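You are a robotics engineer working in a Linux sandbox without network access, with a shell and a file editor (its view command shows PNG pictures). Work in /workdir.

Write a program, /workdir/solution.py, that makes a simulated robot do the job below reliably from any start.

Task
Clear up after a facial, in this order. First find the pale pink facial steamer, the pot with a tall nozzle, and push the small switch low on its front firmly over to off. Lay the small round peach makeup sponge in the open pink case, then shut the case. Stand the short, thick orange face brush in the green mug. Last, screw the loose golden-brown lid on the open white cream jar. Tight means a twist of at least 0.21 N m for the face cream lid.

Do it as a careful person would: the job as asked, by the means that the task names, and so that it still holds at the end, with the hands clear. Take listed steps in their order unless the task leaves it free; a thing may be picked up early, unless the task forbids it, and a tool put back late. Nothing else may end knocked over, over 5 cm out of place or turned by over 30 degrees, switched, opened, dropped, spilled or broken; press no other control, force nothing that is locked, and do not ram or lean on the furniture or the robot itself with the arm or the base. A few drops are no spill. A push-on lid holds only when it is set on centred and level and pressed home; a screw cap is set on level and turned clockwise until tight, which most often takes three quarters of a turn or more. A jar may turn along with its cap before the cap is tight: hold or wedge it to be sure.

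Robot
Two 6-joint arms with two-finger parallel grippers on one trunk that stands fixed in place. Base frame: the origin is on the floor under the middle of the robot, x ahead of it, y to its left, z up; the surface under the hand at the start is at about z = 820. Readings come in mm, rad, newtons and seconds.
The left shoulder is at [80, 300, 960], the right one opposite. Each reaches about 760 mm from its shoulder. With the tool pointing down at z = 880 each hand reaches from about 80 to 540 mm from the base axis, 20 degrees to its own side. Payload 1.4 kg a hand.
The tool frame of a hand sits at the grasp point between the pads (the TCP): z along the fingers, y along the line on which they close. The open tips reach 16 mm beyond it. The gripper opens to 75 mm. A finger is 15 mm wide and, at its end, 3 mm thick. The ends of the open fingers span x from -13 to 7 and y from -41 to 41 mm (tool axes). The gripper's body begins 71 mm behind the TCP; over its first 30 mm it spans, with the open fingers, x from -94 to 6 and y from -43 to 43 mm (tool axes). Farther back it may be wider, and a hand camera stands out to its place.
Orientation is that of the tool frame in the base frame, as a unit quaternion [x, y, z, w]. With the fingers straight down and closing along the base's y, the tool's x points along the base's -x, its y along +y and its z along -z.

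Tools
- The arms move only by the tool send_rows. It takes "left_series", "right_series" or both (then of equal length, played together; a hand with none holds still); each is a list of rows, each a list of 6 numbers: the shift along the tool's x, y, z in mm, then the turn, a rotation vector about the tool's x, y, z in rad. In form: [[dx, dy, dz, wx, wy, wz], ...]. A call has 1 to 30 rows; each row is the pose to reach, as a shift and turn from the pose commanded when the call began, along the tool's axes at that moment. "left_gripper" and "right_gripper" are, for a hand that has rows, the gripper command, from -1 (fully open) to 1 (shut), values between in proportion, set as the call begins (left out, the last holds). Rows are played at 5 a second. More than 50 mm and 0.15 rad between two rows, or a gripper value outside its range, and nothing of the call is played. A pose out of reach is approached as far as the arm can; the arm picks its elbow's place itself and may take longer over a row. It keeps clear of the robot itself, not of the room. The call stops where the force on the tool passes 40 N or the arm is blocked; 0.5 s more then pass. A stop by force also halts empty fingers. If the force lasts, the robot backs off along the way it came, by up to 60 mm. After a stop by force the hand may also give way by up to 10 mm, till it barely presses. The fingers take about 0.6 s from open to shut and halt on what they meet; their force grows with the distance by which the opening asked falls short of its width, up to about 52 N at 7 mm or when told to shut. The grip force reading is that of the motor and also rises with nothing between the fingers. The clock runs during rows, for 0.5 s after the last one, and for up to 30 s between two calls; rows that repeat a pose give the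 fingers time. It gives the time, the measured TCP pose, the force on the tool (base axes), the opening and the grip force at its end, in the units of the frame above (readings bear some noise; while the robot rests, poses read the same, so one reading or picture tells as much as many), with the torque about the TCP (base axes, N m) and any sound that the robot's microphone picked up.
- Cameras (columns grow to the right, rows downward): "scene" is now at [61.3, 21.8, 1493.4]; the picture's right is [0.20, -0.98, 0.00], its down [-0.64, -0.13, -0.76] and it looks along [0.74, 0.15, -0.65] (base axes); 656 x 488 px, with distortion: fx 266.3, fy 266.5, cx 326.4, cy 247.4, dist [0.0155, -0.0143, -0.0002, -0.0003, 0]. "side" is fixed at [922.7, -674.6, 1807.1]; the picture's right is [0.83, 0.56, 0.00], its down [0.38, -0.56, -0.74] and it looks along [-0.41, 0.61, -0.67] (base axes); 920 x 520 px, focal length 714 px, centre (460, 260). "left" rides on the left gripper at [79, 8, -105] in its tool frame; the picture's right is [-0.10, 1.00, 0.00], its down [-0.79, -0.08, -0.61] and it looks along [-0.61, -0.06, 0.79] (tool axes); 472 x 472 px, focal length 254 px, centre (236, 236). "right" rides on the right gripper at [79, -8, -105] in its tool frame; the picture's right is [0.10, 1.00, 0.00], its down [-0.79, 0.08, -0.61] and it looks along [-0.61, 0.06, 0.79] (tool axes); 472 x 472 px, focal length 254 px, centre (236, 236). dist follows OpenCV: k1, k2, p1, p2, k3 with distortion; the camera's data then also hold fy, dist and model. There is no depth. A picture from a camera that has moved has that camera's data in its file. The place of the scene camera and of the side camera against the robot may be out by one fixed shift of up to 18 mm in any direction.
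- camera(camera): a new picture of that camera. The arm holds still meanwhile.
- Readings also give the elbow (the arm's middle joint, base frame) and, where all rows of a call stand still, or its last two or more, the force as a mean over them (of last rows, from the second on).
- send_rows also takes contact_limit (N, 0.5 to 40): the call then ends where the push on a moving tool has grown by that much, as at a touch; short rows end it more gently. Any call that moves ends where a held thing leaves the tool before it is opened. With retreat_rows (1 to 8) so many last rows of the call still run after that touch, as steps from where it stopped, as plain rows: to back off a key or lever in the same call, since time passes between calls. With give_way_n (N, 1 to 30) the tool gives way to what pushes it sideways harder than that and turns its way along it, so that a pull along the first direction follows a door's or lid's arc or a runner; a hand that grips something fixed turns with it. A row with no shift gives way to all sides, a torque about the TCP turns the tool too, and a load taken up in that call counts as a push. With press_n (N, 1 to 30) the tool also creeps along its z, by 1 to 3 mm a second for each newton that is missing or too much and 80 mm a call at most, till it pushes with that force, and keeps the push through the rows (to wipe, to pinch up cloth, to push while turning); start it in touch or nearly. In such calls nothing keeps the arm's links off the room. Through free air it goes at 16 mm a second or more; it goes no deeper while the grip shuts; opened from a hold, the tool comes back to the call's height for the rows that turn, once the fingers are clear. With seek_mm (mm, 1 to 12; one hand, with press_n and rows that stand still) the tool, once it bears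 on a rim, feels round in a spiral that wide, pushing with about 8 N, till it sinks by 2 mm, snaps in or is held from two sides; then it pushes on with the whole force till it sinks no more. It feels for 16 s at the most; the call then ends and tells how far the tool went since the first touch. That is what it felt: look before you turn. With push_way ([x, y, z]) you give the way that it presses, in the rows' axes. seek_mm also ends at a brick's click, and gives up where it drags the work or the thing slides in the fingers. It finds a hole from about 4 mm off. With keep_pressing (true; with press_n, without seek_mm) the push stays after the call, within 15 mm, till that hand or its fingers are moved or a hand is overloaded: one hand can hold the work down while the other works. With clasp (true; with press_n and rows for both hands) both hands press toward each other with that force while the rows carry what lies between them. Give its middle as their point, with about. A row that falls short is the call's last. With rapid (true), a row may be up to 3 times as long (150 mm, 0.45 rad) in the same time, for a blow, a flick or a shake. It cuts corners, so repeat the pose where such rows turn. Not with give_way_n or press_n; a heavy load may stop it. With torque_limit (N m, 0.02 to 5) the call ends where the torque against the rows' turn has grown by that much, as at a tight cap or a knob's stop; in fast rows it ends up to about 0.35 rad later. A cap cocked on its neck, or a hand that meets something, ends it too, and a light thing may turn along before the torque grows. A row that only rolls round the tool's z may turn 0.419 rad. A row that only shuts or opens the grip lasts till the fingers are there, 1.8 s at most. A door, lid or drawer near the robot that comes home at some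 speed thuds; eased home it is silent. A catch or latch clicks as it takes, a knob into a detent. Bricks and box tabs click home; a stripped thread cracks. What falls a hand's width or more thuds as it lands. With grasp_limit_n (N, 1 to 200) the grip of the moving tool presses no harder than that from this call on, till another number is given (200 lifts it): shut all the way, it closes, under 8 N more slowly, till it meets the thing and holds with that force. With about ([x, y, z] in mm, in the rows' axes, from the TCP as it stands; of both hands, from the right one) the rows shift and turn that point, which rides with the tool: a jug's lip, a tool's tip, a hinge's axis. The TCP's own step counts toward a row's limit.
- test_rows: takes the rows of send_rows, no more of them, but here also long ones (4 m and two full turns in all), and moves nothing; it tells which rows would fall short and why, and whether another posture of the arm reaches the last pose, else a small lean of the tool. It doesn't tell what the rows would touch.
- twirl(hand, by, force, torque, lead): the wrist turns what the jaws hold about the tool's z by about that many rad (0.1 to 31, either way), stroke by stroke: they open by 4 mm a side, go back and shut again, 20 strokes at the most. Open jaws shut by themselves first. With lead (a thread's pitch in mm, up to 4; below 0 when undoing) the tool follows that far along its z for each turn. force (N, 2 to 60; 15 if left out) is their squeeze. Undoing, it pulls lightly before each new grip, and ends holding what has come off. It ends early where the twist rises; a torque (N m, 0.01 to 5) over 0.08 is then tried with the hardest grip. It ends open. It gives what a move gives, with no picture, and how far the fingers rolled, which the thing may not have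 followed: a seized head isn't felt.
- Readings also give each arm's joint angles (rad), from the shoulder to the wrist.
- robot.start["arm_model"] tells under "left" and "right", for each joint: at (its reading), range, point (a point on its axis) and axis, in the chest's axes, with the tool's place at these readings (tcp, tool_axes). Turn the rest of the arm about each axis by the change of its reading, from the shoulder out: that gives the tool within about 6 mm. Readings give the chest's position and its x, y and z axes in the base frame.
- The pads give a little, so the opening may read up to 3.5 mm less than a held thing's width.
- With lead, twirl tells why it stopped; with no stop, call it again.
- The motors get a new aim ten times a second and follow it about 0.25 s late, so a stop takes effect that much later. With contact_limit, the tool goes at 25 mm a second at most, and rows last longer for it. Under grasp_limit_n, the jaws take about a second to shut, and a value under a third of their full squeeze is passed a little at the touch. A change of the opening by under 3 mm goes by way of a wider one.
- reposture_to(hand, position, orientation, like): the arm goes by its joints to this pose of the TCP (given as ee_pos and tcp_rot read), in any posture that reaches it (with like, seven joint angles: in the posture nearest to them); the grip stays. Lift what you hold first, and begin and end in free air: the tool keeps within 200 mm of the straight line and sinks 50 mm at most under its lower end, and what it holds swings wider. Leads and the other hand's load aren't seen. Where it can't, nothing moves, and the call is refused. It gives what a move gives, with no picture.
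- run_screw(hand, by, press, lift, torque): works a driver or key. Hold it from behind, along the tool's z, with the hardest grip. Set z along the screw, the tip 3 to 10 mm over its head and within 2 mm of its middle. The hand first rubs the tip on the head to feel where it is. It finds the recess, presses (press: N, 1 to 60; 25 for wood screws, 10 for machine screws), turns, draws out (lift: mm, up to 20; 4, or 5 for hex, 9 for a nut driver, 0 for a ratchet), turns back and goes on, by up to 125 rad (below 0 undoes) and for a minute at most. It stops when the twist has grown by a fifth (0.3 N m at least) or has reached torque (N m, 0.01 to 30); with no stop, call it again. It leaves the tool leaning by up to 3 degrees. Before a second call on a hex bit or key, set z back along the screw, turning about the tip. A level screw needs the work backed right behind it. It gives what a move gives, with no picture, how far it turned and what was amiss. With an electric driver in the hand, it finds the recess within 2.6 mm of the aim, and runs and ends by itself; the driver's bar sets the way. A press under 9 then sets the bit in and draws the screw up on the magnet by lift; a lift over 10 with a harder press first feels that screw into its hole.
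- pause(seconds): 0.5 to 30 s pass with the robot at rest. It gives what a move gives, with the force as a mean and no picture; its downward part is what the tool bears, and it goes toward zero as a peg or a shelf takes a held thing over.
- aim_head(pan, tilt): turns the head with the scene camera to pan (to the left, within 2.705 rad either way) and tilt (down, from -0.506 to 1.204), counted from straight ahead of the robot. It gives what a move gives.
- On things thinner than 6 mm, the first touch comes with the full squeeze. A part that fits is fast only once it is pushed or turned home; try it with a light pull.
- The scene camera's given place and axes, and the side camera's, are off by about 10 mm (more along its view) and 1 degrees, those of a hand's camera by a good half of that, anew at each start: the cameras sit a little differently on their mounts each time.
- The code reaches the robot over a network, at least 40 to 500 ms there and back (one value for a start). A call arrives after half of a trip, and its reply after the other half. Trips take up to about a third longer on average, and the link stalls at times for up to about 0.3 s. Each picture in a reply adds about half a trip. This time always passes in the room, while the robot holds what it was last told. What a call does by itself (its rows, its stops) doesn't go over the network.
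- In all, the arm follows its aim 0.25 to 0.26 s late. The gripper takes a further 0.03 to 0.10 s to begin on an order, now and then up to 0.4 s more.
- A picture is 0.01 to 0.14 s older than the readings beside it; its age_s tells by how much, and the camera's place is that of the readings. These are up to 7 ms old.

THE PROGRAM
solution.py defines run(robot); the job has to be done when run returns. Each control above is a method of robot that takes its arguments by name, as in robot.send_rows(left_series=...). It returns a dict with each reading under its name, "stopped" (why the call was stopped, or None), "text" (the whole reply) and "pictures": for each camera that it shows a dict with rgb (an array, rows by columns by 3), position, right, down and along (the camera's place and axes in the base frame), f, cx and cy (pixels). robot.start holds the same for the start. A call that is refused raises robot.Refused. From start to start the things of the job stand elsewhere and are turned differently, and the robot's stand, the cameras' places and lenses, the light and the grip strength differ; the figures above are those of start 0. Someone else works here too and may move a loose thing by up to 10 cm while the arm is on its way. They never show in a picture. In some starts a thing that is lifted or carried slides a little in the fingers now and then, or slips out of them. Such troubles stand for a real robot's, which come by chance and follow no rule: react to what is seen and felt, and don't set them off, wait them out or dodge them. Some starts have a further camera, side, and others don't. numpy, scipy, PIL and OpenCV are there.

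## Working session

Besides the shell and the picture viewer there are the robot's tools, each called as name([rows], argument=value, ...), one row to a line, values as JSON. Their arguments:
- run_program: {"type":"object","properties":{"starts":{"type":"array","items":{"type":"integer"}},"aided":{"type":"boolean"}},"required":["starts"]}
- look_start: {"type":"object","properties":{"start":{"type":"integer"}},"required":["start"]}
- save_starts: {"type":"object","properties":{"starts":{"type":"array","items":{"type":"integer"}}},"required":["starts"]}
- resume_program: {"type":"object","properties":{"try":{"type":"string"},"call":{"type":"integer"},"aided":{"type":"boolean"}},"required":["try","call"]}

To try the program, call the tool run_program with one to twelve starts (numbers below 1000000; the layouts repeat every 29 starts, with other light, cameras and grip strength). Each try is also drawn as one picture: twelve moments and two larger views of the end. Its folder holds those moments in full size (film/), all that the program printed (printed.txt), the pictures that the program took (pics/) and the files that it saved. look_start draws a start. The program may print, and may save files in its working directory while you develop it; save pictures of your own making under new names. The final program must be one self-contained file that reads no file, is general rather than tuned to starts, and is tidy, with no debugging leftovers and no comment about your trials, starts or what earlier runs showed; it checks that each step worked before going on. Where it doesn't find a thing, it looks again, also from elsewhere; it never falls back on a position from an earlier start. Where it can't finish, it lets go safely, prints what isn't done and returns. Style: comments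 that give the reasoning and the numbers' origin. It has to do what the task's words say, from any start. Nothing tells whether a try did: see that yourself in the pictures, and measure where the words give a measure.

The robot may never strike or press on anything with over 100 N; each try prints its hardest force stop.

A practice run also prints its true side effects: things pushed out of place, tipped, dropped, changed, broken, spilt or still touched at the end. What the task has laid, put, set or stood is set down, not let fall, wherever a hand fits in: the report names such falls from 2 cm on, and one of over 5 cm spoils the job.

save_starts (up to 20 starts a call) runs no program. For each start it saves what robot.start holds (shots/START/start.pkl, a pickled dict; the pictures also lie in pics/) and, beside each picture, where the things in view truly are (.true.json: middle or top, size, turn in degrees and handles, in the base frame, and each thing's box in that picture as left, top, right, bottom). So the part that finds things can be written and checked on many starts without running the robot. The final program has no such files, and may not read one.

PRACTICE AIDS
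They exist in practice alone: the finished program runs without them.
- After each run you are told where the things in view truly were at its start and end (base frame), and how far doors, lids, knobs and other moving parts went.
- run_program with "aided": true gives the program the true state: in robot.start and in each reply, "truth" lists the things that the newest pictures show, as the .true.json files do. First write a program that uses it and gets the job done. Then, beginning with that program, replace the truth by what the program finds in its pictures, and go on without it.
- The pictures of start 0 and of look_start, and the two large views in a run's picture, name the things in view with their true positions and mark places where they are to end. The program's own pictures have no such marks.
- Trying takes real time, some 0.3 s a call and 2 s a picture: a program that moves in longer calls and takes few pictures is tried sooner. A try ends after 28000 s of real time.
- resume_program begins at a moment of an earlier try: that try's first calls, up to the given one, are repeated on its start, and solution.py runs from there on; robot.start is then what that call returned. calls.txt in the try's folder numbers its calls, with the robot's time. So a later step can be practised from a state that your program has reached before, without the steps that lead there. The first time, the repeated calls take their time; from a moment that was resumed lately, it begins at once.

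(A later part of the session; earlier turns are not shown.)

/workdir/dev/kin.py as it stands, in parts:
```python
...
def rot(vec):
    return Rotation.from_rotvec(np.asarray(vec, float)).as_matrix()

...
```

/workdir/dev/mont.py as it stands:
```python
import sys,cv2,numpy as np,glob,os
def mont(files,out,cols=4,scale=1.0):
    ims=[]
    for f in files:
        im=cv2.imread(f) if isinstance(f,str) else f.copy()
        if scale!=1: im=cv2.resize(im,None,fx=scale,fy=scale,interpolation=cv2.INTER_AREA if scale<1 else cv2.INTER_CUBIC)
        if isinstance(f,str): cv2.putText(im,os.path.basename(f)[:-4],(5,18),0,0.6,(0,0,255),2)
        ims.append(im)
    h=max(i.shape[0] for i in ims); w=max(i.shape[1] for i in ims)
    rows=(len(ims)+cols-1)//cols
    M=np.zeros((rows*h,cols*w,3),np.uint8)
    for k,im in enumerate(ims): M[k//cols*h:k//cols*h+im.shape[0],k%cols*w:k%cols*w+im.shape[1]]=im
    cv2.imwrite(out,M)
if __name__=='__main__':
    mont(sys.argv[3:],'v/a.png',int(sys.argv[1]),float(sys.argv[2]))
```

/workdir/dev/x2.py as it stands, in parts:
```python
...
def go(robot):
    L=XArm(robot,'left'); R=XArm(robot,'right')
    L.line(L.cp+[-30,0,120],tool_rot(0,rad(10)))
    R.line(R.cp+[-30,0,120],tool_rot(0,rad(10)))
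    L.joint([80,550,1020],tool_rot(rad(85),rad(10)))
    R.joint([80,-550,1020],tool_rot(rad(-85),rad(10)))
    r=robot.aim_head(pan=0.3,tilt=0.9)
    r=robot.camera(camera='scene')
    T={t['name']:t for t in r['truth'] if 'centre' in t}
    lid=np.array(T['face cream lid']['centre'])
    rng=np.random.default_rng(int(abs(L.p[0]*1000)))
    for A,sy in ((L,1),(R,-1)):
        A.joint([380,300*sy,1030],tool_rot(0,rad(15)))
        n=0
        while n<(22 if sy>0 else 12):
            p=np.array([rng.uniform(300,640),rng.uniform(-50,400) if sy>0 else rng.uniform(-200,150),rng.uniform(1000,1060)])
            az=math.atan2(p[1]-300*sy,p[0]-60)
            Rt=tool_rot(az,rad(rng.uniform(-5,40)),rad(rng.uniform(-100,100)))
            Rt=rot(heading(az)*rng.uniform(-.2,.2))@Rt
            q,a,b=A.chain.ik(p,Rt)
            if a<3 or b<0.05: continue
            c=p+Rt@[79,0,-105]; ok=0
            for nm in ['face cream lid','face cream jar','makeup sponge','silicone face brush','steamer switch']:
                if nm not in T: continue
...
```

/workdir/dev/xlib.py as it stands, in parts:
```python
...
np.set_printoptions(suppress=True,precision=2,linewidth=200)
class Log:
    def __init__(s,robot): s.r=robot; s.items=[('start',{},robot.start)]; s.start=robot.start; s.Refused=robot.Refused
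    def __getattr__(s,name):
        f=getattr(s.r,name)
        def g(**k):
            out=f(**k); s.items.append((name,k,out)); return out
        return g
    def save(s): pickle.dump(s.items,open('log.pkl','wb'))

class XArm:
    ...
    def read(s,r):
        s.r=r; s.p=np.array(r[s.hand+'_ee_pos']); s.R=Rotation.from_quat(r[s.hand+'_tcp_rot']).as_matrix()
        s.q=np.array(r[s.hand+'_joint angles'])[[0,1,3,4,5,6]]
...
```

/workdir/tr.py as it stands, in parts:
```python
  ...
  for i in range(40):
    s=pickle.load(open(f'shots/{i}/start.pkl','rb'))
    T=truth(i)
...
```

run_program(starts=[0,4,23], aided=true)

```text
start 0: the program crashed; ended at 10 s after 6 calls; force stops 0; side effects: none; picture: runs/004_start0/film.png
truly, at the start (base frame, mm): steamer switch middle [726.0, 165.0, 836.0], turned to 9.0 degrees (shut -9.0, open 9.0); makeup sponge middle [610.0, 30.0, 834.0]; travel soap case top [507.0, -102.0, 823.0], turned -140.0 degrees; travel soap case lid middle [533.0, -133.0, 892.0], turned to 100.0 degrees (shut 0.0, open 140.0); silicone face brush middle [509.0, 258.0, 879.0], turned -180.0 degrees; mint mug top [508.0, 537.0, 824.0], turned 56.0 degrees; face cream jar middle [417.0, 175.0, 843.0], turned 44.0 degrees; electric toothbrush middle [419.0, -380.0, 840.0], turned -90.0 degrees; mouthwash bottle middle [450.0, -450.0, 904.0], turned -90.0 degrees; mouthwash cap middle [450.0, -450.0, 982.0], turned -90.0 degrees; electric toothbrush middle [429.0, -495.0, 840.0], turned -90.0 degrees; face cream lid middle [470.0, 90.0, 826.0], turned -90.0 degrees; travel soap case middle [507.0, -102.0, 838.0], turned -140.0 degrees; tooth mug middle [517.0, 550.0, 869.0], turned 56.0 degrees; nail polish cap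 middle [650.0, -200.0, 858.0], turned -90.0 degrees; folded glasses middle [650.0, 420.0, 841.0], turned -85.0 degrees
truly, at the end (base frame, mm): steamer switch middle [726.0, 165.0, 836.0], turned to 9.0 degrees (shut -9.0, open 9.0); makeup sponge middle [610.0, 30.0, 834.0]; travel soap case top [507.0, -102.0, 823.0], turned -140.0 degrees; travel soap case lid middle [533.0, -133.0, 892.0], turned to 100.0 degrees (shut 0.0, open 140.0); silicone face brush middle [509.0, 258.0, 879.0], turned -180.0 degrees; mint mug top [508.0, 537.0, 824.0], turned 56.0 degrees; face cream jar middle [417.0, 175.0, 843.0], turned 44.0 degrees; mouthwash cap middle [450.0, -450.0, 982.0], turned -90.0 degrees; mouthwash bottle middle [450.0, -450.0, 904.0], turned -90.0 degrees; toothbrush middle [450.0, -651.0, 827.0], turned -90.0 degrees; hand soap pump middle [509.0, -550.0, 975.0], slid to -0.0 (shut 0.0, open 12.0)
truly, parts that move: steamer switch turns from -9 (shut) to 9 (open) degrees: 9 at the start, 9 to 9 on the way, 9 at the end; travel soap case lid turns from 0 (shut) to 140 (open) degrees: 100 at the start, 100 to 100 on the way, 100 at the end; hand soap pump slides from 0 (shut) to 12 (open) mm: -0 at the start, -0 to -0 on the way, -0 at the end
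left cmd [ 367.5  297.9 1005.1] err [ 0.5 -0.9 -7.3] [-0.21  0.6  -0.25] dq [ 0.15  0.61  1.09 -1.01 -0.16 -0.19] F [-1.1, 1.3, -2.8] [-0.05, -0.06, -0.07] w 75.0 None 1.6 []
right cmd [ 367.1 -302.8 1004.4] err [ 0.5 -3.7 -5.7] [-0.1   0.82 -0.12] dq [-0.59  0.84  0.38 -0.43  0.1  -0.42] F [5.4, 0.0, 1.1] [-0.08, 0.09, 0.03] w 75.0 None 3.1 []
left cmd [  80.    550.   1020.02] err [ 1.9  -0.5  -1.42] [ 0.16  0.21 -0.27] dq [ 0.5  -0.21  0.62 -0.41  0.26  0.29] F [1.0, 3.7, 2.4] [-0.02, 0.03, 0.03] w 75.0 None 5.9 []
right cmd [  80.01 -550.   1020.01] err [ 0.39 -0.7  -2.91] [-0.08  0.09 -0.21] dq [ 0.09 -0.02  0.71 -0.75  0.08  0.29] F [1.2, -0.5, -0.8] [-0.02, 0.0, -0.03] w 75.0 None 8.7 []
Traceback (most recent call last):
  File "solution.py", line 126, in run
    try: go(robot)
         ~~^^^^^^^
  File "solution.py", line 137, in go
    lid=np.array(T['face cream lid']['centre'])
                 ~^^^^^^^^^^^^^^^^^^
KeyError: 'face cream lid'

start 4: the program crashed; ended at 12 s after 6 calls; force stops 0; side effects: none; picture: runs/004_start4/film.png
truly, at the start (base frame, mm): steamer switch middle [676.0, 165.0, 836.0], turned to 9.0 degrees (shut -9.0, open 9.0); makeup sponge middle [560.0, 30.0, 834.0]; travel soap case top [423.0, -95.0, 823.0], turned -151.0 degrees; travel soap case lid middle [443.0, -131.0, 892.0], turned to 100.0 degrees (shut 0.0, open 140.0); silicone face brush middle [536.0, 180.0, 879.0], turned 2.0 degrees; mint mug top [402.0, 423.0, 824.0], turned -31.0 degrees; face cream jar middle [465.0, 173.0, 843.0], turned -83.0 degrees; electric toothbrush middle [369.0, -380.0, 840.0], turned -90.0 degrees; tooth mug middle [415.0, 415.0, 869.0], turned -31.0 degrees; mouthwash bottle middle [400.0, -450.0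, 904.0], turned -90.0 degrees; mouthwash cap middle [400.0, -450.0, 982.0], turned -90.0 degrees; electric toothbrush middle [379.0, -495.0, 840.0], turned -90.0 degrees; travel soap case middle [423.0, -95.0, 838.0], turned -151.0 degrees; face cream lid middle [420.0, 90.0, 826.0], turned -90.0 degrees; nail polish cap middle [600.0, -200.0, 858.0], turned -90.0 degrees; nail polish bottle middle [600.0, -200.0, 837.0], turned -90.0 degrees
truly, at the end (base frame, mm): steamer switch middle [676.0, 165.0, 836.0], turned to 9.0 degrees (shut -9.0, open 9.0); makeup sponge middle [560.0, 30.0, 834.0]; travel soap case top [423.0, -95.0, 823.0], turned -151.0 degrees; travel soap case lid middle [443.0, -131.0, 892.0], turned to 100.0 degrees (shut 0.0, open 140.0); silicone face brush middle [536.0, 180.0, 879.0], turned 2.0 degrees; mint mug top [402.0, 423.0, 824.0], turned -31.0 degrees; face cream jar middle [465.0, 173.0, 843.0], turned -83.0 degrees; mouthwash bottle middle [400.0, -450.0, 904.0], turned -90.0 degrees; tooth mug middle [415.0, 415.0, 869.0], turned -31.0 degrees; toothbrush middle [400.0, -651.0, 827.0], turned -90.0 degrees; electric toothbrush middle [379.0, -495.0, 840.0], turned -90.0 degrees; electric toothbrush middle [369.0, -380.0, 840.0], turned -90.0 degrees
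truly, parts that move: steamer switch turns from -9 (shut) to 9 (open) degrees: 9 at the start, 9 to 9 on the way, 9 at the end; travel soap case lid turns from 0 (shut) to 140 (open) degrees: 100 at the start, 100 to 100 on the way, 100 at the end; hand soap pump slides from 0 (shut) to 12 (open) mm: -0 at the start, -0 to -0 on the way, -0 at the end
left cmd [ 367.6  297.1 1004.5] err [-0.2 -0.6 -4.1] [-0.46  0.71 -0.04] dq [-0.11  0.56  0.3  -0.18 -0.36 -0.1 ] F [-0.4, 0.0, -3.1] [-0.05, -0.04, -0.1] w 75.0 None 1.7 []
right cmd [ 366.4 -299.7 1004.3] err [ 0.2 -0.3 -5.6] [-0.25  0.6   0.21] dq [ 0.06  0.54  0.6  -0.51  0.11 -0.22] F [1.6, 1.1, -1.8] [-0.07, -0.07, -0.03] w 75.0 None 3.6 []
left cmd [  80.    550.   1020.01] err [-0.9   1.7  -0.51] [0.08 0.09 0.21] dq [-0.15  0.23 -0.11 -0.24  0.09  0.04] F [0.4, -1.8, -1.3] [0.08, 0.07, 0.03] w 75.0 None 6.6 []
right cmd [  80. -550. 1020.] err [ 0.9 -2.7 -0.7] [-0.08  0.12  0.12] dq [ 0.25  0.39 -0.25 -0.37  0.2   0.16] F [-1.2, 1.3, -1.2] [-0.04, -0.04, 0.04] w 75.0 None 9.8 []
Traceback (most recent call last):
  File "solution.py", line 126, in run
    try: go(robot)
         ~~^^^^^^^
  File "solution.py", line 137, in go
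    lid=np.array(T['face cream lid']['centre'])
                 ~^^^^^^^^^^^^^^^^^^
KeyError: 'face cream lid'

start 23: the program crashed; ended at 10 s after 6 calls; force stops 0; side effects: none; picture: runs/004_start23/film.png
truly, at the start (base frame, mm): steamer switch middle [726.0, 165.0, 836.0], turned to 9.0 degrees (shut -9.0, open 9.0); makeup sponge middle [610.0, 30.0, 834.0]; travel soap case top [441.0, -21.0, 823.0], turned 25.0 degrees; travel soap case lid middle [424.0, 16.0, 892.0], turned to 100.0 degrees (shut 0.0, open 140.0); silicone face brush middle [557.0, 180.0, 879.0], turned 127.0 degrees; mint mug top [469.0, 514.0, 824.0], turned 27.0 degrees; face cream jar middle [560.0, 99.0, 843.0], turned -68.0 degrees; electric toothbrush middle [419.0, -380.0, 840.0], turned -90.0 degrees; mouthwash bottle middle [450.0, -450.0, 904.0], turned -90.0 degrees; mouthwash cap middle [450.0, -450.0, 982.0], turned -90.0 degrees; electric toothbrush middle [429.0, -495.0, 840.0], turned -90.0 degrees; tooth mug middle [483.0, 521.0, 869.0], turned 27.0 degrees; face cream lid middle [470.0, 90.0, 826.0], turned -90.0 degrees; nail polish cap middle [650.0, -200.0, 858.0], turned -90.0 degrees; folded glasses middle [650.0, 420.0, 841.0], turned -85.0 degrees; nail polish bottle middle [650.0, -200.0, 837.0], turned -90.0 degrees
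truly, at the end (base frame, mm): steamer switch middle [726.0, 165.0, 836.0], turned to 9.0 degrees (shut -9.0, open 9.0); makeup sponge middle [610.0, 30.0, 834.0]; travel soap case top [441.0, -21.0, 823.0], turned 25.0 degrees; travel soap case lid middle [424.0, 16.0, 892.0], turned to 100.0 degrees (shut 0.0, open 140.0); silicone face brush middle [557.0, 180.0, 879.0], turned 127.0 degrees; mint mug top [469.0, 514.0, 824.0], turned 27.0 degrees; face cream jar middle [560.0, 99.0, 843.0], turned -68.0 degrees; mouthwash cap middle [450.0, -450.0, 982.0], turned -90.0 degrees; mouthwash bottle middle [450.0, -450.0, 904.0], turned -90.0 degrees; tooth mug middle [483.0, 521.0, 869.0], turned 27.0 degrees; toothbrush middle [450.0, -651.0, 827.0], turned -90.0 degrees; electric toothbrush middle [429.0, -495.0, 840.0], turned -90.0 degrees
truly, parts that move: steamer switch turns from -9 (shut) to 9 (open) degrees: 9 at the start, 9 to 9 on the way, 9 at the end; travel soap case lid turns from 0 (shut) to 140 (open) degrees: 100 at the start, 100 to 100 on the way, 100 at the end
left cmd [ 368.   303.1 1005.9] err [-0.4 -0.2 -3.5] [0.09 0.6  0.24] dq [ 0.03  0.35  0.42 -0.21  0.11  0.25] F [2.9, -0.5, 0.6] [0.02, 0.02, 0.03] w 75.0 None 1.6 []
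right cmd [ 367.9 -299.6 1004.7] err [ 0.   0.5 -4.7] [-0.11  0.71 -0.01] dq [ 0.1   0.52  0.48 -0.33  0.11  0.1 ] F [-0.7, 1.4, -2.1] [-0.07, -0.04, -0.03] w 75.0 None 3.3 []
left cmd [  80.01  550.   1020.01] err [0.49 2.3  0.29] [ 0.23 -0.02 -0.45] dq [ 0.18  0.26 -0.29 -0.21 -0.04 -0.2 ] F [0.5, 5.1, 2.8] [-0.03, -0.02, -0.02] w 75.0 None 6.1 []
right cmd [  80.   -550.   1020.02] err [-0.5  -3.    0.58] [-0.    0.36  0.01] dq [ 0.06  0.6  -0.69 -0.04  0.36 -0.03] F [0.7, -2.3, 1.2] [-0.07, 0.02, 0.06] w 75.0 None 9.0 []
Traceback (most recent call last):
  File "solution.py", line 126, in run
    try: go(robot)
         ~~^^^^^^^
  File "solution.py", line 137, in go
    lid=np.array(T['face cream lid']['centre'])
                 ~^^^^^^^^^^^^^^^^^^
KeyError: 'face cream lid'
```

```bash
ls /workdir/runs
```

```text
003_start0
004_start0
004_start23
004_start4
```

```bash
cd /workdir; python3 - <<'E'
s=open('dev/x2.py').read()
s=s.replace("for t in r['truth'] if","for t in robot.start['truth']+r['truth'] if").replace("    lid=np.array(T['face cream lid']['centre'])\n","")
s=s.replace("n=0\n        while n<(22 if sy>0 else 12):","n=0;it=0\n        while n<(22 if sy>0 else 12) and it<20000:\n            it+=1")
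open('dev/x2.py','w').write(s)
s=open('dev/xlib.py').read()
s=s.replace("class Log:","_out=open('out.txt','w')\n_print=print\ndef print(*a): _print(*a,file=_out,flush=True)\nclass Log:")
open('dev/xlib.py','w').write(s)
E
cat dev/kin.py dev/xlib.py dev/x2.py > solution.py
```

```text
(no output)
```

run_program(starts=[0,4], aided=true)

```text
start 0: the program ran to its end; ended at 168 s after 111 calls; force stops 0; side effects: none; picture: runs/005_start0/film.png
truly, at the start (base frame, mm): steamer switch middle [726.0, 165.0, 836.0], turned to 9.0 degrees (shut -9.0, open 9.0); makeup sponge middle [610.0, 30.0, 834.0]; travel soap case top [507.0, -102.0, 823.0], turned -140.0 degrees; travel soap case lid middle [533.0, -133.0, 892.0], turned to 100.0 degrees (shut 0.0, open 140.0); silicone face brush middle [509.0, 258.0, 879.0], turned -180.0 degrees; mint mug top [508.0, 537.0, 824.0], turned 56.0 degrees; face cream jar middle [417.0, 175.0, 843.0], turned 44.0 degrees; electric toothbrush middle [419.0, -380.0, 840.0], turned -90.0 degrees; mouthwash bottle middle [450.0, -450.0, 904.0], turned -90.0 degrees; mouthwash cap middle [450.0, -450.0, 982.0], turned -90.0 degrees; electric toothbrush middle [429.0, -495.0, 840.0], turned -90.0 degrees; face cream lid middle [470.0, 90.0, 826.0], turned -90.0 degrees; travel soap case middle [507.0, -102.0, 838.0], turned -140.0 degrees; tooth mug middle [517.0, 550.0, 869.0], turned 56.0 degrees; nail polish cap middle [650.0, -200.0, 858.0], turned -90.0 degrees; folded glasses middle [650.0, 420.0, 841.0], turned -85.0 degrees
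truly, at the end (base frame, mm): steamer switch middle [726.0, 165.0, 836.0], turned to 9.0 degrees (shut -9.0, open 9.0); makeup sponge middle [610.0, 30.0, 834.0]; travel soap case top [507.0, -102.0, 823.0], turned -140.0 degrees; travel soap case lid middle [533.0, -133.0, 892.0], turned to 100.0 degrees (shut 0.0, open 140.0); silicone face brush middle [509.0, 258.0, 879.0], turned -180.0 degrees; mint mug top [508.0, 537.0, 824.0], turned 56.0 degrees; face cream jar middle [417.0, 175.0, 843.0], turned 44.0 degrees; mouthwash cap middle [450.0, -450.0, 982.0], turned -90.0 degrees; mouthwash bottle middle [450.0, -450.0, 904.0], turned -90.0 degrees; face cream lid middle [470.0, 90.0, 826.0], turned -90.0 degrees; travel soap case middle [507.0, -102.0, 838.0], turned -140.0 degrees; toothbrush middle [450.0, -651.0, 827.0], turned -90.0 degrees; hand soap pump middle [509.0, -550.0, 975.0], slid to -0.0 (shut 0.0, open 12.0)
truly, parts that move: steamer switch turns from -9 (shut) to 9 (open) degrees: 9 at the start, 9 to 9 on the way, 9 at the end; travel soap case lid turns from 0 (shut) to 140 (open) degrees: 100 at the start, 100 to 100 on the way, 100 at the end; hand soap pump slides from 0 (shut) to 12 (open) mm: -0 at the start, -0 to -0 on the way, -0 at the end; left bench drawer slides from 0 (shut) to 400 (open) mm: 0 at the start, 0 to 0 on the way, 0 at the end; steamer nozzle turns from 0 (shut) to 45 (open) degrees: -0 at the start, -0 to -0 on the way, -0 at the end; middle bench drawer slides from 0 (shut) to 400 (open) mm: 0 at the start, 0 to 0 on the way, 0 at the end

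start 4: the program ran to its end; ended at 181 s after 111 calls; force stops 0; side effects: none; picture: runs/005_start4/film.png
truly, at the start (base frame, mm): steamer switch middle [676.0, 165.0, 836.0], turned to 9.0 degrees (shut -9.0, open 9.0); makeup sponge middle [560.0, 30.0, 834.0]; travel soap case top [423.0, -95.0, 823.0], turned -151.0 degrees; travel soap case lid middle [443.0, -131.0, 892.0], turned to 100.0 degrees (shut 0.0, open 140.0); silicone face brush middle [536.0, 180.0, 879.0], turned 2.0 degrees; mint mug top [402.0, 423.0, 824.0], turned -31.0 degrees; face cream jar middle [465.0, 173.0, 843.0], turned -83.0 degrees; electric toothbrush middle [369.0, -380.0, 840.0], turned -90.0 degrees; tooth mug middle [415.0, 415.0, 869.0], turned -31.0 degrees; mouthwash bottle middle [400.0, -450.0, 904.0], turned -90.0 degrees; mouthwash cap middle [400.0, -450.0, 982.0], turned -90.0 degrees; electric toothbrush middle [379.0, -495.0, 840.0], turned -90.0 degrees; travel soap case middle [423.0, -95.0, 838.0], turned -151.0 degrees; face cream lid middle [420.0, 90.0, 826.0], turned -90.0 degrees; nail polish cap middle [600.0, -200.0, 858.0], turned -90.0 degrees; nail polish bottle middle [600.0, -200.0, 837.0], turned -90.0 degrees
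truly, at the end (base frame, mm): steamer switch middle [676.0, 165.0, 836.0], turned to 9.0 degrees (shut -9.0, open 9.0); makeup sponge middle [560.0, 30.0, 834.0]; travel soap case top [423.0, -95.0, 823.0], turned -151.0 degrees; travel soap case lid middle [443.0, -131.0, 892.0], turned to 100.0 degrees (shut 0.0, open 140.0); silicone face brush middle [536.0, 180.0, 879.0], turned 2.0 degrees; face cream jar middle [465.0, 173.0, 843.0], turned -83.0 degrees; toothbrush middle [400.0, -651.0, 827.0], turned -90.0 degrees; travel soap case middle [423.0, -95.0, 838.0], turned -151.0 degrees; face cream lid middle [420.0, 90.0, 826.0], turned -90.0 degrees; electric toothbrush middle [379.0, -495.0, 840.0], turned -90.0 degrees; electric toothbrush middle [369.0, -380.0, 840.0], turned -90.0 degrees
truly, parts that move: steamer switch turns from -9 (shut) to 9 (open) degrees: 9 at the start, 9 to 9 on the way, 9 at the end; travel soap case lid turns from 0 (shut) to 140 (open) degrees: 100 at the start, 100 to 100 on the way, 100 at the end; hand soap pump slides from 0 (shut) to 12 (open) mm: -0 at the start, -0 to -0 on the way, -0 at the end; left bench drawer slides from 0 (shut) to 400 (open) mm: 0 at the start, 0 to 0 on the way, 0 at the end; steamer nozzle turns from 0 (shut) to 45 (open) degrees: -0 at the start, -0 to -0 on the way, -0 at the end; UV start key slides from 0 (shut) to 3 (open) mm: -0 at the start, -0 to -0 on the way, -0 at the end; middle bench drawer slides from 0 (shut) to 400 (open) mm: 0 at the start, 0 to 0 on the way, 0 at the end
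```

```bash
ls /workdir/runs
```

```text
003_start0
004_start0
004_start23
004_start4
005_start0
005_start4
```

```bash
cd /workdir; cat > dev/grip_view.py <<'E'
import pickle,sys; sys.path.insert(0,'dev')
from kin import *
from mont import mont
L=pickle.load(open(sys.argv[1]+'/log.pkl','rb'))
def proj(pic,P):
    d=np.asarray(P,float)-pic['position']; z=d@pic['along']; x=d@pic['right']/z; y=d@pic['down']/z
    if 'dist' in pic:
        k1,k2,p1,p2,k3=pic['dist']; r=x*x+y*y; g=1+k1*r+k2*r*r
        x,y=x*g+2*p1*x*y+p2*(r+2*x*x),y*g+p1*(r+2*y*y)+2*p2*x*y
    return np.stack([pic['cx']+pic['f']*x,pic['cy']+pic.get('fy',pic['f'])*y],-1)
ims=[]
for n,k,r in L[-30:]:
    if n=='send_rows': p=np.array(r['left_ee_pos']); R=Rotation.from_quat(r['left_tcp_rot']).as_matrix()
    if n=='camera':
        pic=r['pictures'][k['camera']]
        c=proj(pic,p+R@[-10,0,-90]); h=int(190*pic['f']/np.linalg.norm(p-pic['position']))
        s=400/(2*h)
        M=np.array([[s,0,200-s*c[0]],[0,s,200-s*c[1]]])
        im=cv2.warpAffine(pic['rgb'][...,::-1].copy(),M,(400,400),flags=cv2.INTER_CUBIC)
        im=(255*(im/255.)**0.55).astype(np.uint8)
        ims.append(im)
mont(ims,'v/a.png',4)
E
python3 dev/grip_view.py runs/005_start0
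```

```text
(no output)
```

View /workdir/v/a.png

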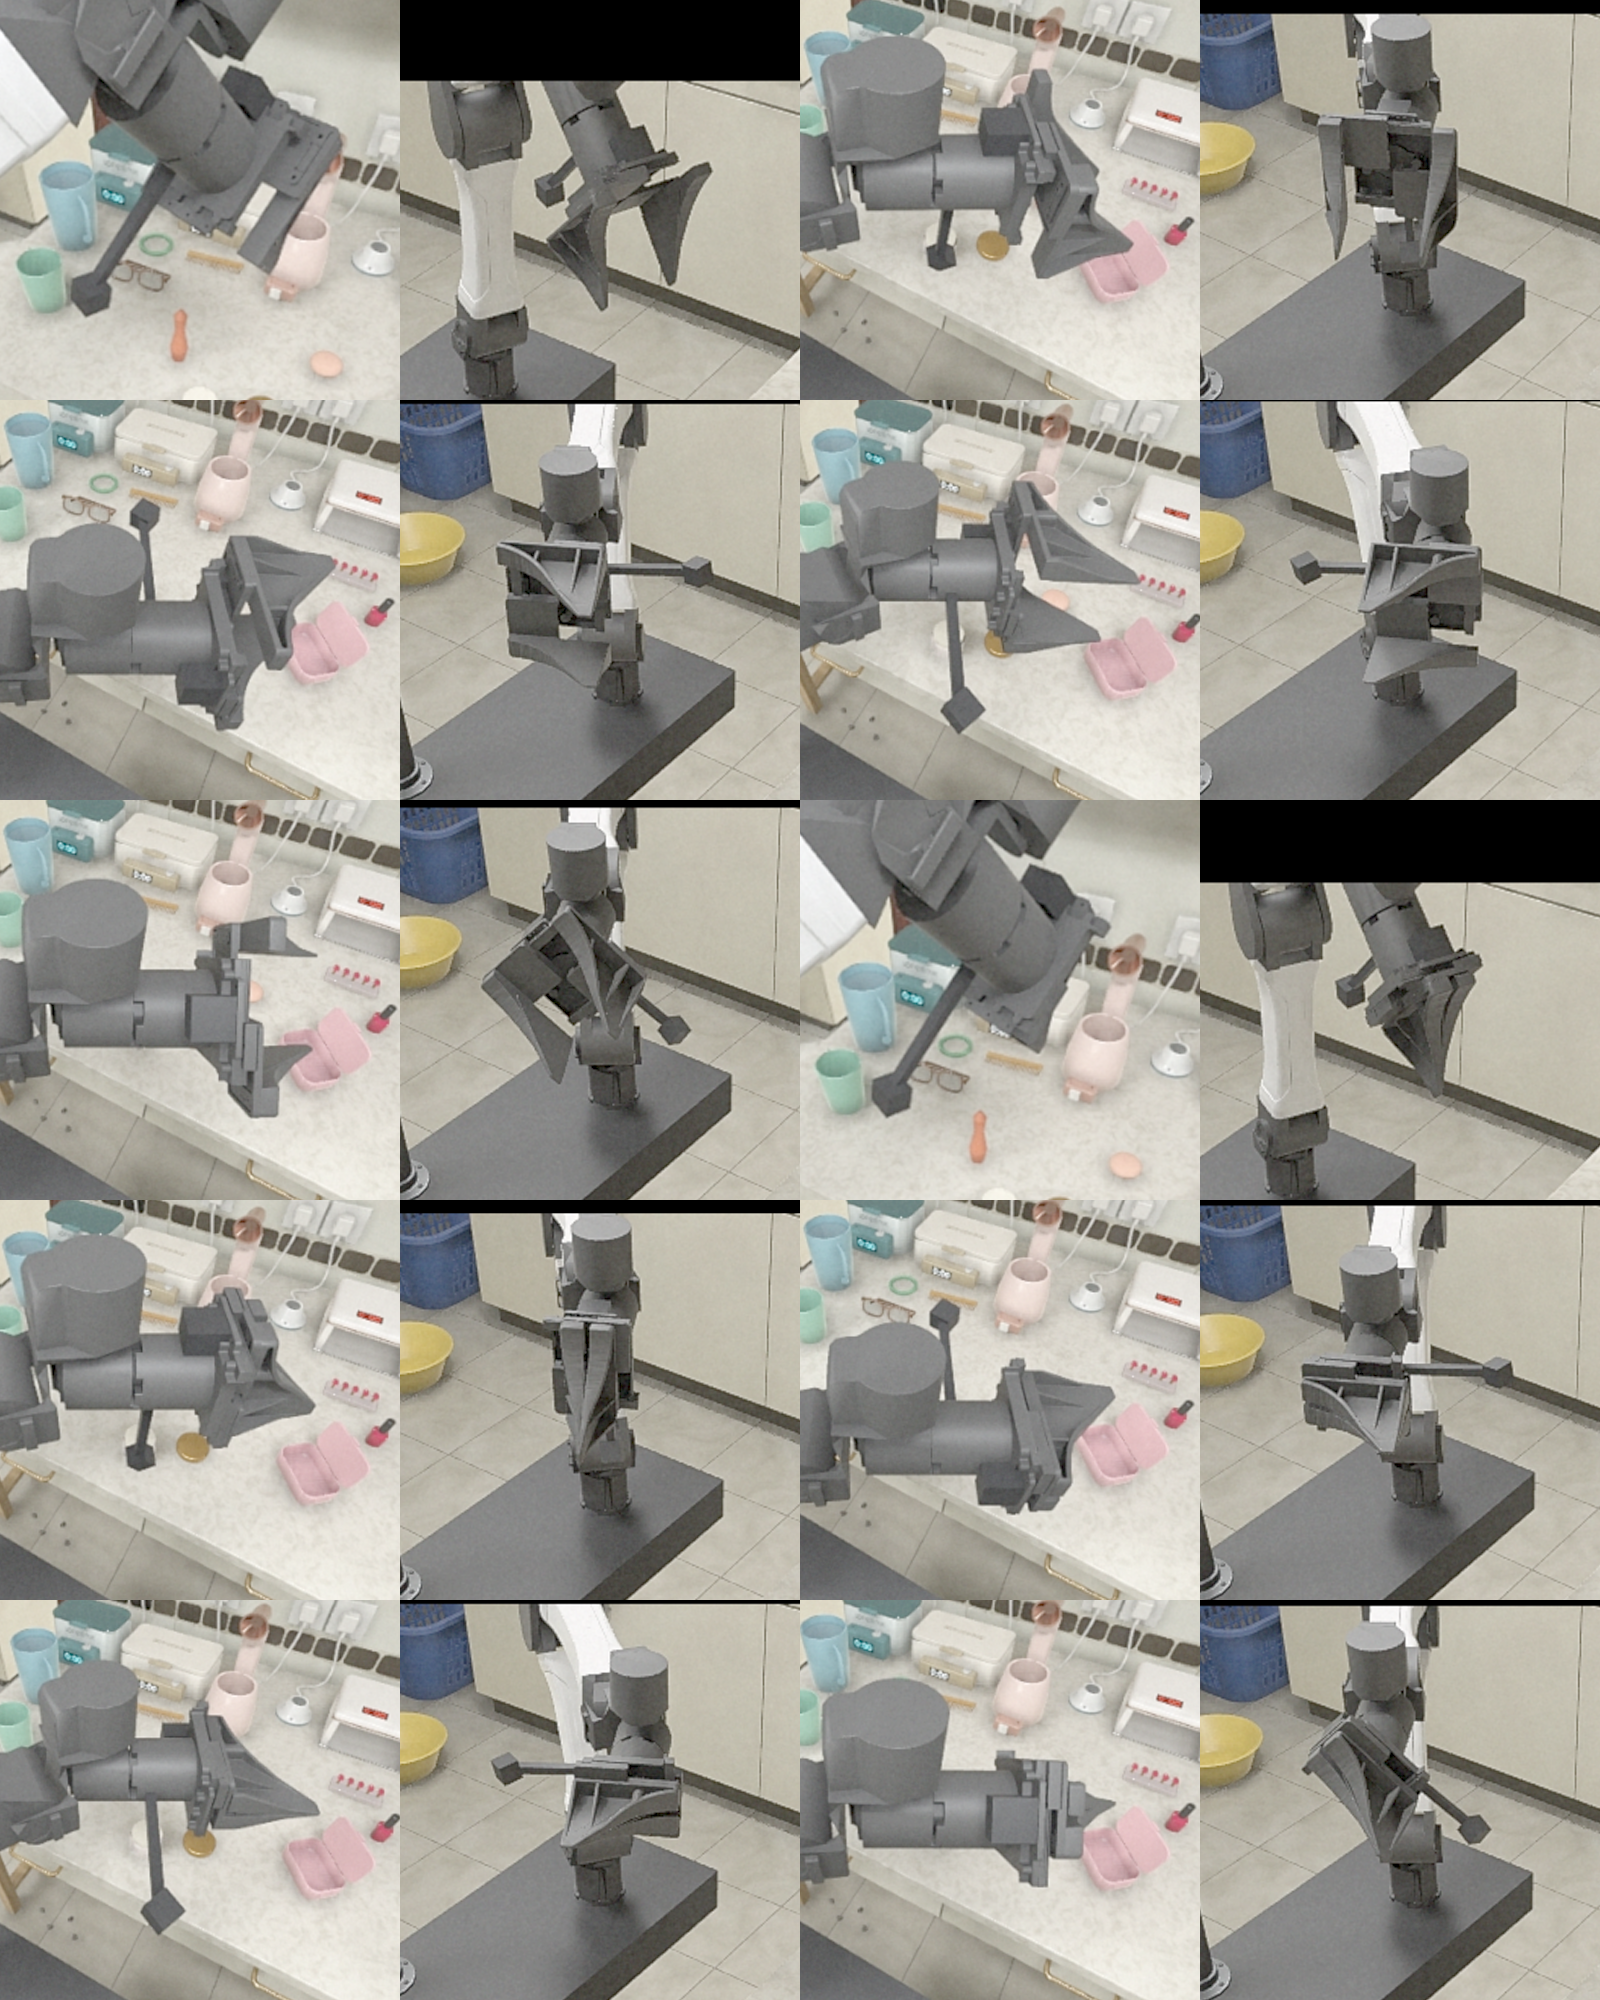

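```bash
cd /workdir; cat > dev/pnp.py <<'E'
import pickle,sys; sys.path.insert(0,'dev')
from kin import *
from scipy.optimize import least_squares
np.set_printoptions(suppress=True,precision=2,linewidth=200)
PROF={'face cream lid':[(0,29),(9,29),(12,27),(13,15)],
'face cream jar':[(0,27),(4,30),(30,30),(34,26),(46,26)],
'makeup sponge':[(14+14*math.sin(a),26.5*math.cos(a)) for a in np.linspace(-1.5,1.5,15)],
'silicone face brush':[(0,11),(10,14.5),(25,16),(45,14),(75,9),(100,13),(110,9),(118,1)],
}
A=np.linspace(0,2*np.pi,72,endpoint=False)
def cloud(t):
    if t['name']=='steamer switch':
        c=np.array(t['pivot']); return np.array([c+rot([0,math.radians(t['now']),0])@[x,y,z] for x in(-3.5,0) for y in(-7.5,7.5) for z in(-10,10)])
    c=t['centre']
    return np.array([[c[0]+r*math.cos(a),c[1]+r*math.sin(a),820+z] for z,r in PROF[t['name']] for a in A])
def solve(pic,truth):
    C=np.array([pic['right'],pic['down'],pic['along']]).T; p0=pic['position']
    dark=cv2.dilate((pic['rgb'].max(2)<60).astype(np.uint8),np.ones((3,3)))
    th=[]
    for t in truth:
        if (t['name'] in PROF or t['name']=='steamer switch') and 'box' in t:
            l,u,r,b=t['box']
            if min(l,u)<2 or max(r,b)>470: continue
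            if dark[max(u-2,0):b+2,max(l-2,0):r+2].mean()>0.02 and b>185: continue
            th.append((cloud(t),np.array(t['box'],float)))
    if len(th)<3: return None
    def res(x):
        Cc=rot(x[3:])@C; out=[]
        for P,b in th:
            v=(P-p0-x[:3])@Cc; uv=v[:,:2]/v[:,2:]*pic['f']+236
            out.append(np.r_[uv.min(0),uv.max(0)]-b)
        return np.concatenate(out)
    s=least_squares(res,np.zeros(6),loss='soft_l1',f_scale=0.7,x_scale=[1,1,1,.005,.005,.005])
    return s.x,len(th),np.median(abs(s.fun))
def data(d):
    out=[]
    for n,k,r in pickle.load(open(d+'/log.pkl','rb')):
        if 'left_ee_pos' in r: last=r
        if n=='camera' and k['camera'] in('left','right'):
            h=k['camera']; pic=r['pictures'][h]
            s=solve(pic,r['truth'])
            if s is None: continue
            out.append((h,np.array(last[h+'_joint angles'])[[0,1,3,4,5,6]],np.array(last[h+'_ee_pos']),Rotation.from_quat(last[h+'_tcp_rot']).as_matrix(),pic['position'],s))
    return out
if __name__=='__main__':
  for d in sys.argv[1:]:
    print(d)
    for h,q,p,R,c,(x,n,m) in data(d):
        tcp=c+x[:3]+rot(x[3:])@(p-c)-p
        print(h[0],np.degrees(q).round().astype(int),'cam',x[:3].round(1),'tcp',tcp.round(1),'rot base',np.degrees(x[3:]).round(1),'tool',(R.T@np.degrees(x[3:])).round(1),n,round(m,2))
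E
python3 dev/pnp.py runs/005_start0 runs/005_start4
```

```text
runs/005_start0
runs/005_start4
```

```bash
cd /workdir; python3 -c "
import pickle
L=pickle.load(open('runs/005_start0/log.pkl','rb'))
for n,k,r in L[8:16]:
    if n=='camera': print(k,[(t['name'],t.get('box'),[a for a in t if 'box' in a]) for t in r['truth']]); print(r.keys(), r['pictures'][k['camera']].keys())
print(L[9][2]['truth'][:3])
"
```

```text
{'camera': 'left'} [('steamer switch', None, []), ('makeup sponge', None, []), ('travel soap case', None, []), ('travel soap case lid', None, []), ('silicone face brush', None, []), ('mint mug', None, []), ('face cream jar', None, []), ('face cream lid', None, []), ('travel soap case', None, []), ('folded glasses', None, []), ('mouthwash cap', None, []), ('mouthwash bottle', None, []), ('comb', None, []), ('facial steamer', None, []), ('tooth mug', None, []), ('steamer nozzle', None, [])]
dict_keys(['stopped', 'text', 'taken', 'truth', 'pictures']) dict_keys(['position', 'right', 'down', 'along', 'f', 'cx', 'cy', 'age_s', 'rgb'])
{'camera': 'left'} [('steamer switch', None, []), ('makeup sponge', None, []), ('travel soap case', None, []), ('travel soap case lid', None, []), ('silicone face brush', None, []), ('mint mug', None, []), ('face cream jar', None, []), ('face cream lid', None, []), ('travel soap case', None, []), ('steamer nozzle', None, []), ('facial steamer', None, []), ('folded glasses', None, []), ('comb', None, []), ('gel nail tip', None, []), ('mouthwash cap', None, []), ('gel nail tip', None, [])]
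dict_keys(['stopped', 'text', 'taken', 'truth', 'pictures']) dict_keys(['position', 'right', 'down', 'along', 'f', 'cx', 'cy', 'age_s', 'rgb'])
{'camera': 'left'} [('steamer switch', None, []), ('makeup sponge', None, []), ('travel soap case', None, []), ('travel soap case lid', None, []), ('silicone face brush', None, []), ('mint mug', None, []), ('face cream jar', None, []), ('face cream lid', None, []), ('folded glasses', None, []), ('tooth mug', None, []), ('travel soap case', None, []), ('comb', None, []), ('mouthwash cap', None, []), ('mouthwash bottle', None, []), ('steamer nozzle', None, []), ('facial steamer', None, [])]
dict_keys(['stopped', 'text', 'taken', 'truth', 'pictures']) dict_keys(['position', 'right', 'down', 'along', 'f', 'cx', 'cy', 'age_s', 'rgb'])
{'camera': 'left'} [('steamer switch', None, []), ('makeup sponge', None, []), ('travel soap case', None, []), ('travel soap case lid', None, []), ('silicone face brush', None, []), ('mint mug', None, []), ('face cream jar', None, []), ('face cream lid', None, []), ('tooth mug', None, []), ('folded glasses', None, []), ('mouthwash cap', None, []), ('mouthwash bottle', None, []), ('left bench drawer', None, []), ('toothbrush', None, []), ('hand soap pump', None, []), ('comb', None, [])]
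dict_keys(['stopped', 'text', 'taken', 'truth', 'pictures']) dict_keys(['position', 'right', 'down', 'along', 'f', 'cx', 'cy', 'age_s', 'rgb'])
[{'name': 'steamer switch', 'centre': [726.0, 165.0, 836.0], 'handles': [[723.0, 165.0, 837.0]], 'moves': 'turns', 'axis': [0.0, 1.0, 0.0], 'pivot': [727.0, 165.0, 836.0], 'now': 9.0, 'shut_open': [-9.0, 9.0]}, {'name': 'makeup sponge', 'centre': [610.0, 30.0, 834.0], 'corners': [[636.0, 30.0, 834.0], [610.0, 57.0, 834.0], [584.0, 30.0, 834.0], [610.0, 3.0, 834.0]], 'top_z': 848.0}, {'name': 'travel soap case', 'top': [507.0, -102.0, 823.0], 'size': [90.0, 58.0], 'yaw': -140.0}]
```

```bash
cd /workdir; cat > dev/col.py <<'E'
import pickle,sys,json; sys.path.insert(0,'dev')
from kin import *
from mont import mont
names=['makeup sponge','silicone face brush','face cream lid','face cream jar','travel soap case','tooth mug','steamer switch']
col=[(130,170,250),(30,70,230),(20,130,170),(200,200,200),(190,130,250),(120,200,60),(255,0,0)]
plot=np.zeros((700,1400,3),np.uint8)
tiles=[]
for i in range(40):
    s=pickle.load(open(f'shots/{i}/start.pkl','rb'))
    for ci,c in enumerate(['scene','left','right']):
        rgb=s['pictures'][c]['rgb'].astype(float)
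        T={t['name']:t for t in json.load(open(f'shots/{i}/pics/000_{c}.true.json'))['things'] if 'box' in t}
        if c=='scene':
            l,u,r,b=T['makeup sponge']['box']; reg=rgb[max(u-20,0):b+60,l-60:r+60].reshape(-1,3)
        else: reg=rgb[50:200].reshape(-1,3)
        w=np.median(reg,0)
        if c!='right' and i<14: print(i,c,w,end='; ')
        n=(rgb+4)/(w+4)
        for nm,cc in zip(names,col):
            if nm not in T: continue
            l,u,r,b=T[nm]['box']; dw=(r-l)//4; dh=(b-u)//4
            px=n[u+dh:b-dh,l+dw:r-dw].reshape(-1,3); px=px[px.max(1)>0.45]
            for p in px[::max(1,len(px)//40)]:
                a,bb=np.log(p[0]/p[1]),np.log(p[1]/p[2])
                cv2.circle(plot,(int(250+a*330)+700*(ci>0),int(580-bb*330)),1,cc,-1)
for o in(0,700):
  for k in np.arange(-.6,1.7,.2):
    cv2.putText(plot,f'{k:.1f}',(int(250+k*330)+o-10,695),0,0.35,(255,255,255)); cv2.putText(plot,f'{k:.1f}',(o,int(580-k*330)),0,0.35,(255,255,255))
cv2.imwrite('v/a.png',plot)
E
python3 dev/col.py
```

```text
0 scene [192. 182. 168.]; 0 left [189. 185. 168.]; 1 scene [214. 201. 181.]; 1 left [144. 139. 122.]; 2 scene [222. 209. 186.]; 2 left [205. 192. 166.]; 3 scene [229. 213. 196.]; 3 left [202. 205. 198.]; 4 scene [180. 167. 148.]; 4 left [212. 154. 114.]; 5 scene [246. 228. 208.]; 5 left [216. 205. 189.]; 6 scene [193. 182. 160.]; 6 left [164. 155. 132.]; 7 scene [188. 185. 177.]; 7 left [123. 114.  99.]; 8 scene [194. 180. 161.]; 8 left [157. 144. 128.]; 9 scene [228. 220. 206.]; 9 left [222. 213. 197.]; 10 scene [204. 194. 183.]; 10 left [181. 175. 165.]; 11 scene [226. 228. 216.]; 11 left [206. 203. 182.]; 12 scene [182. 174. 154.]; 12 left [170. 161. 139.]; 13 scene [212. 193. 165.]; 13 left [181. 194. 188.]; 
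```

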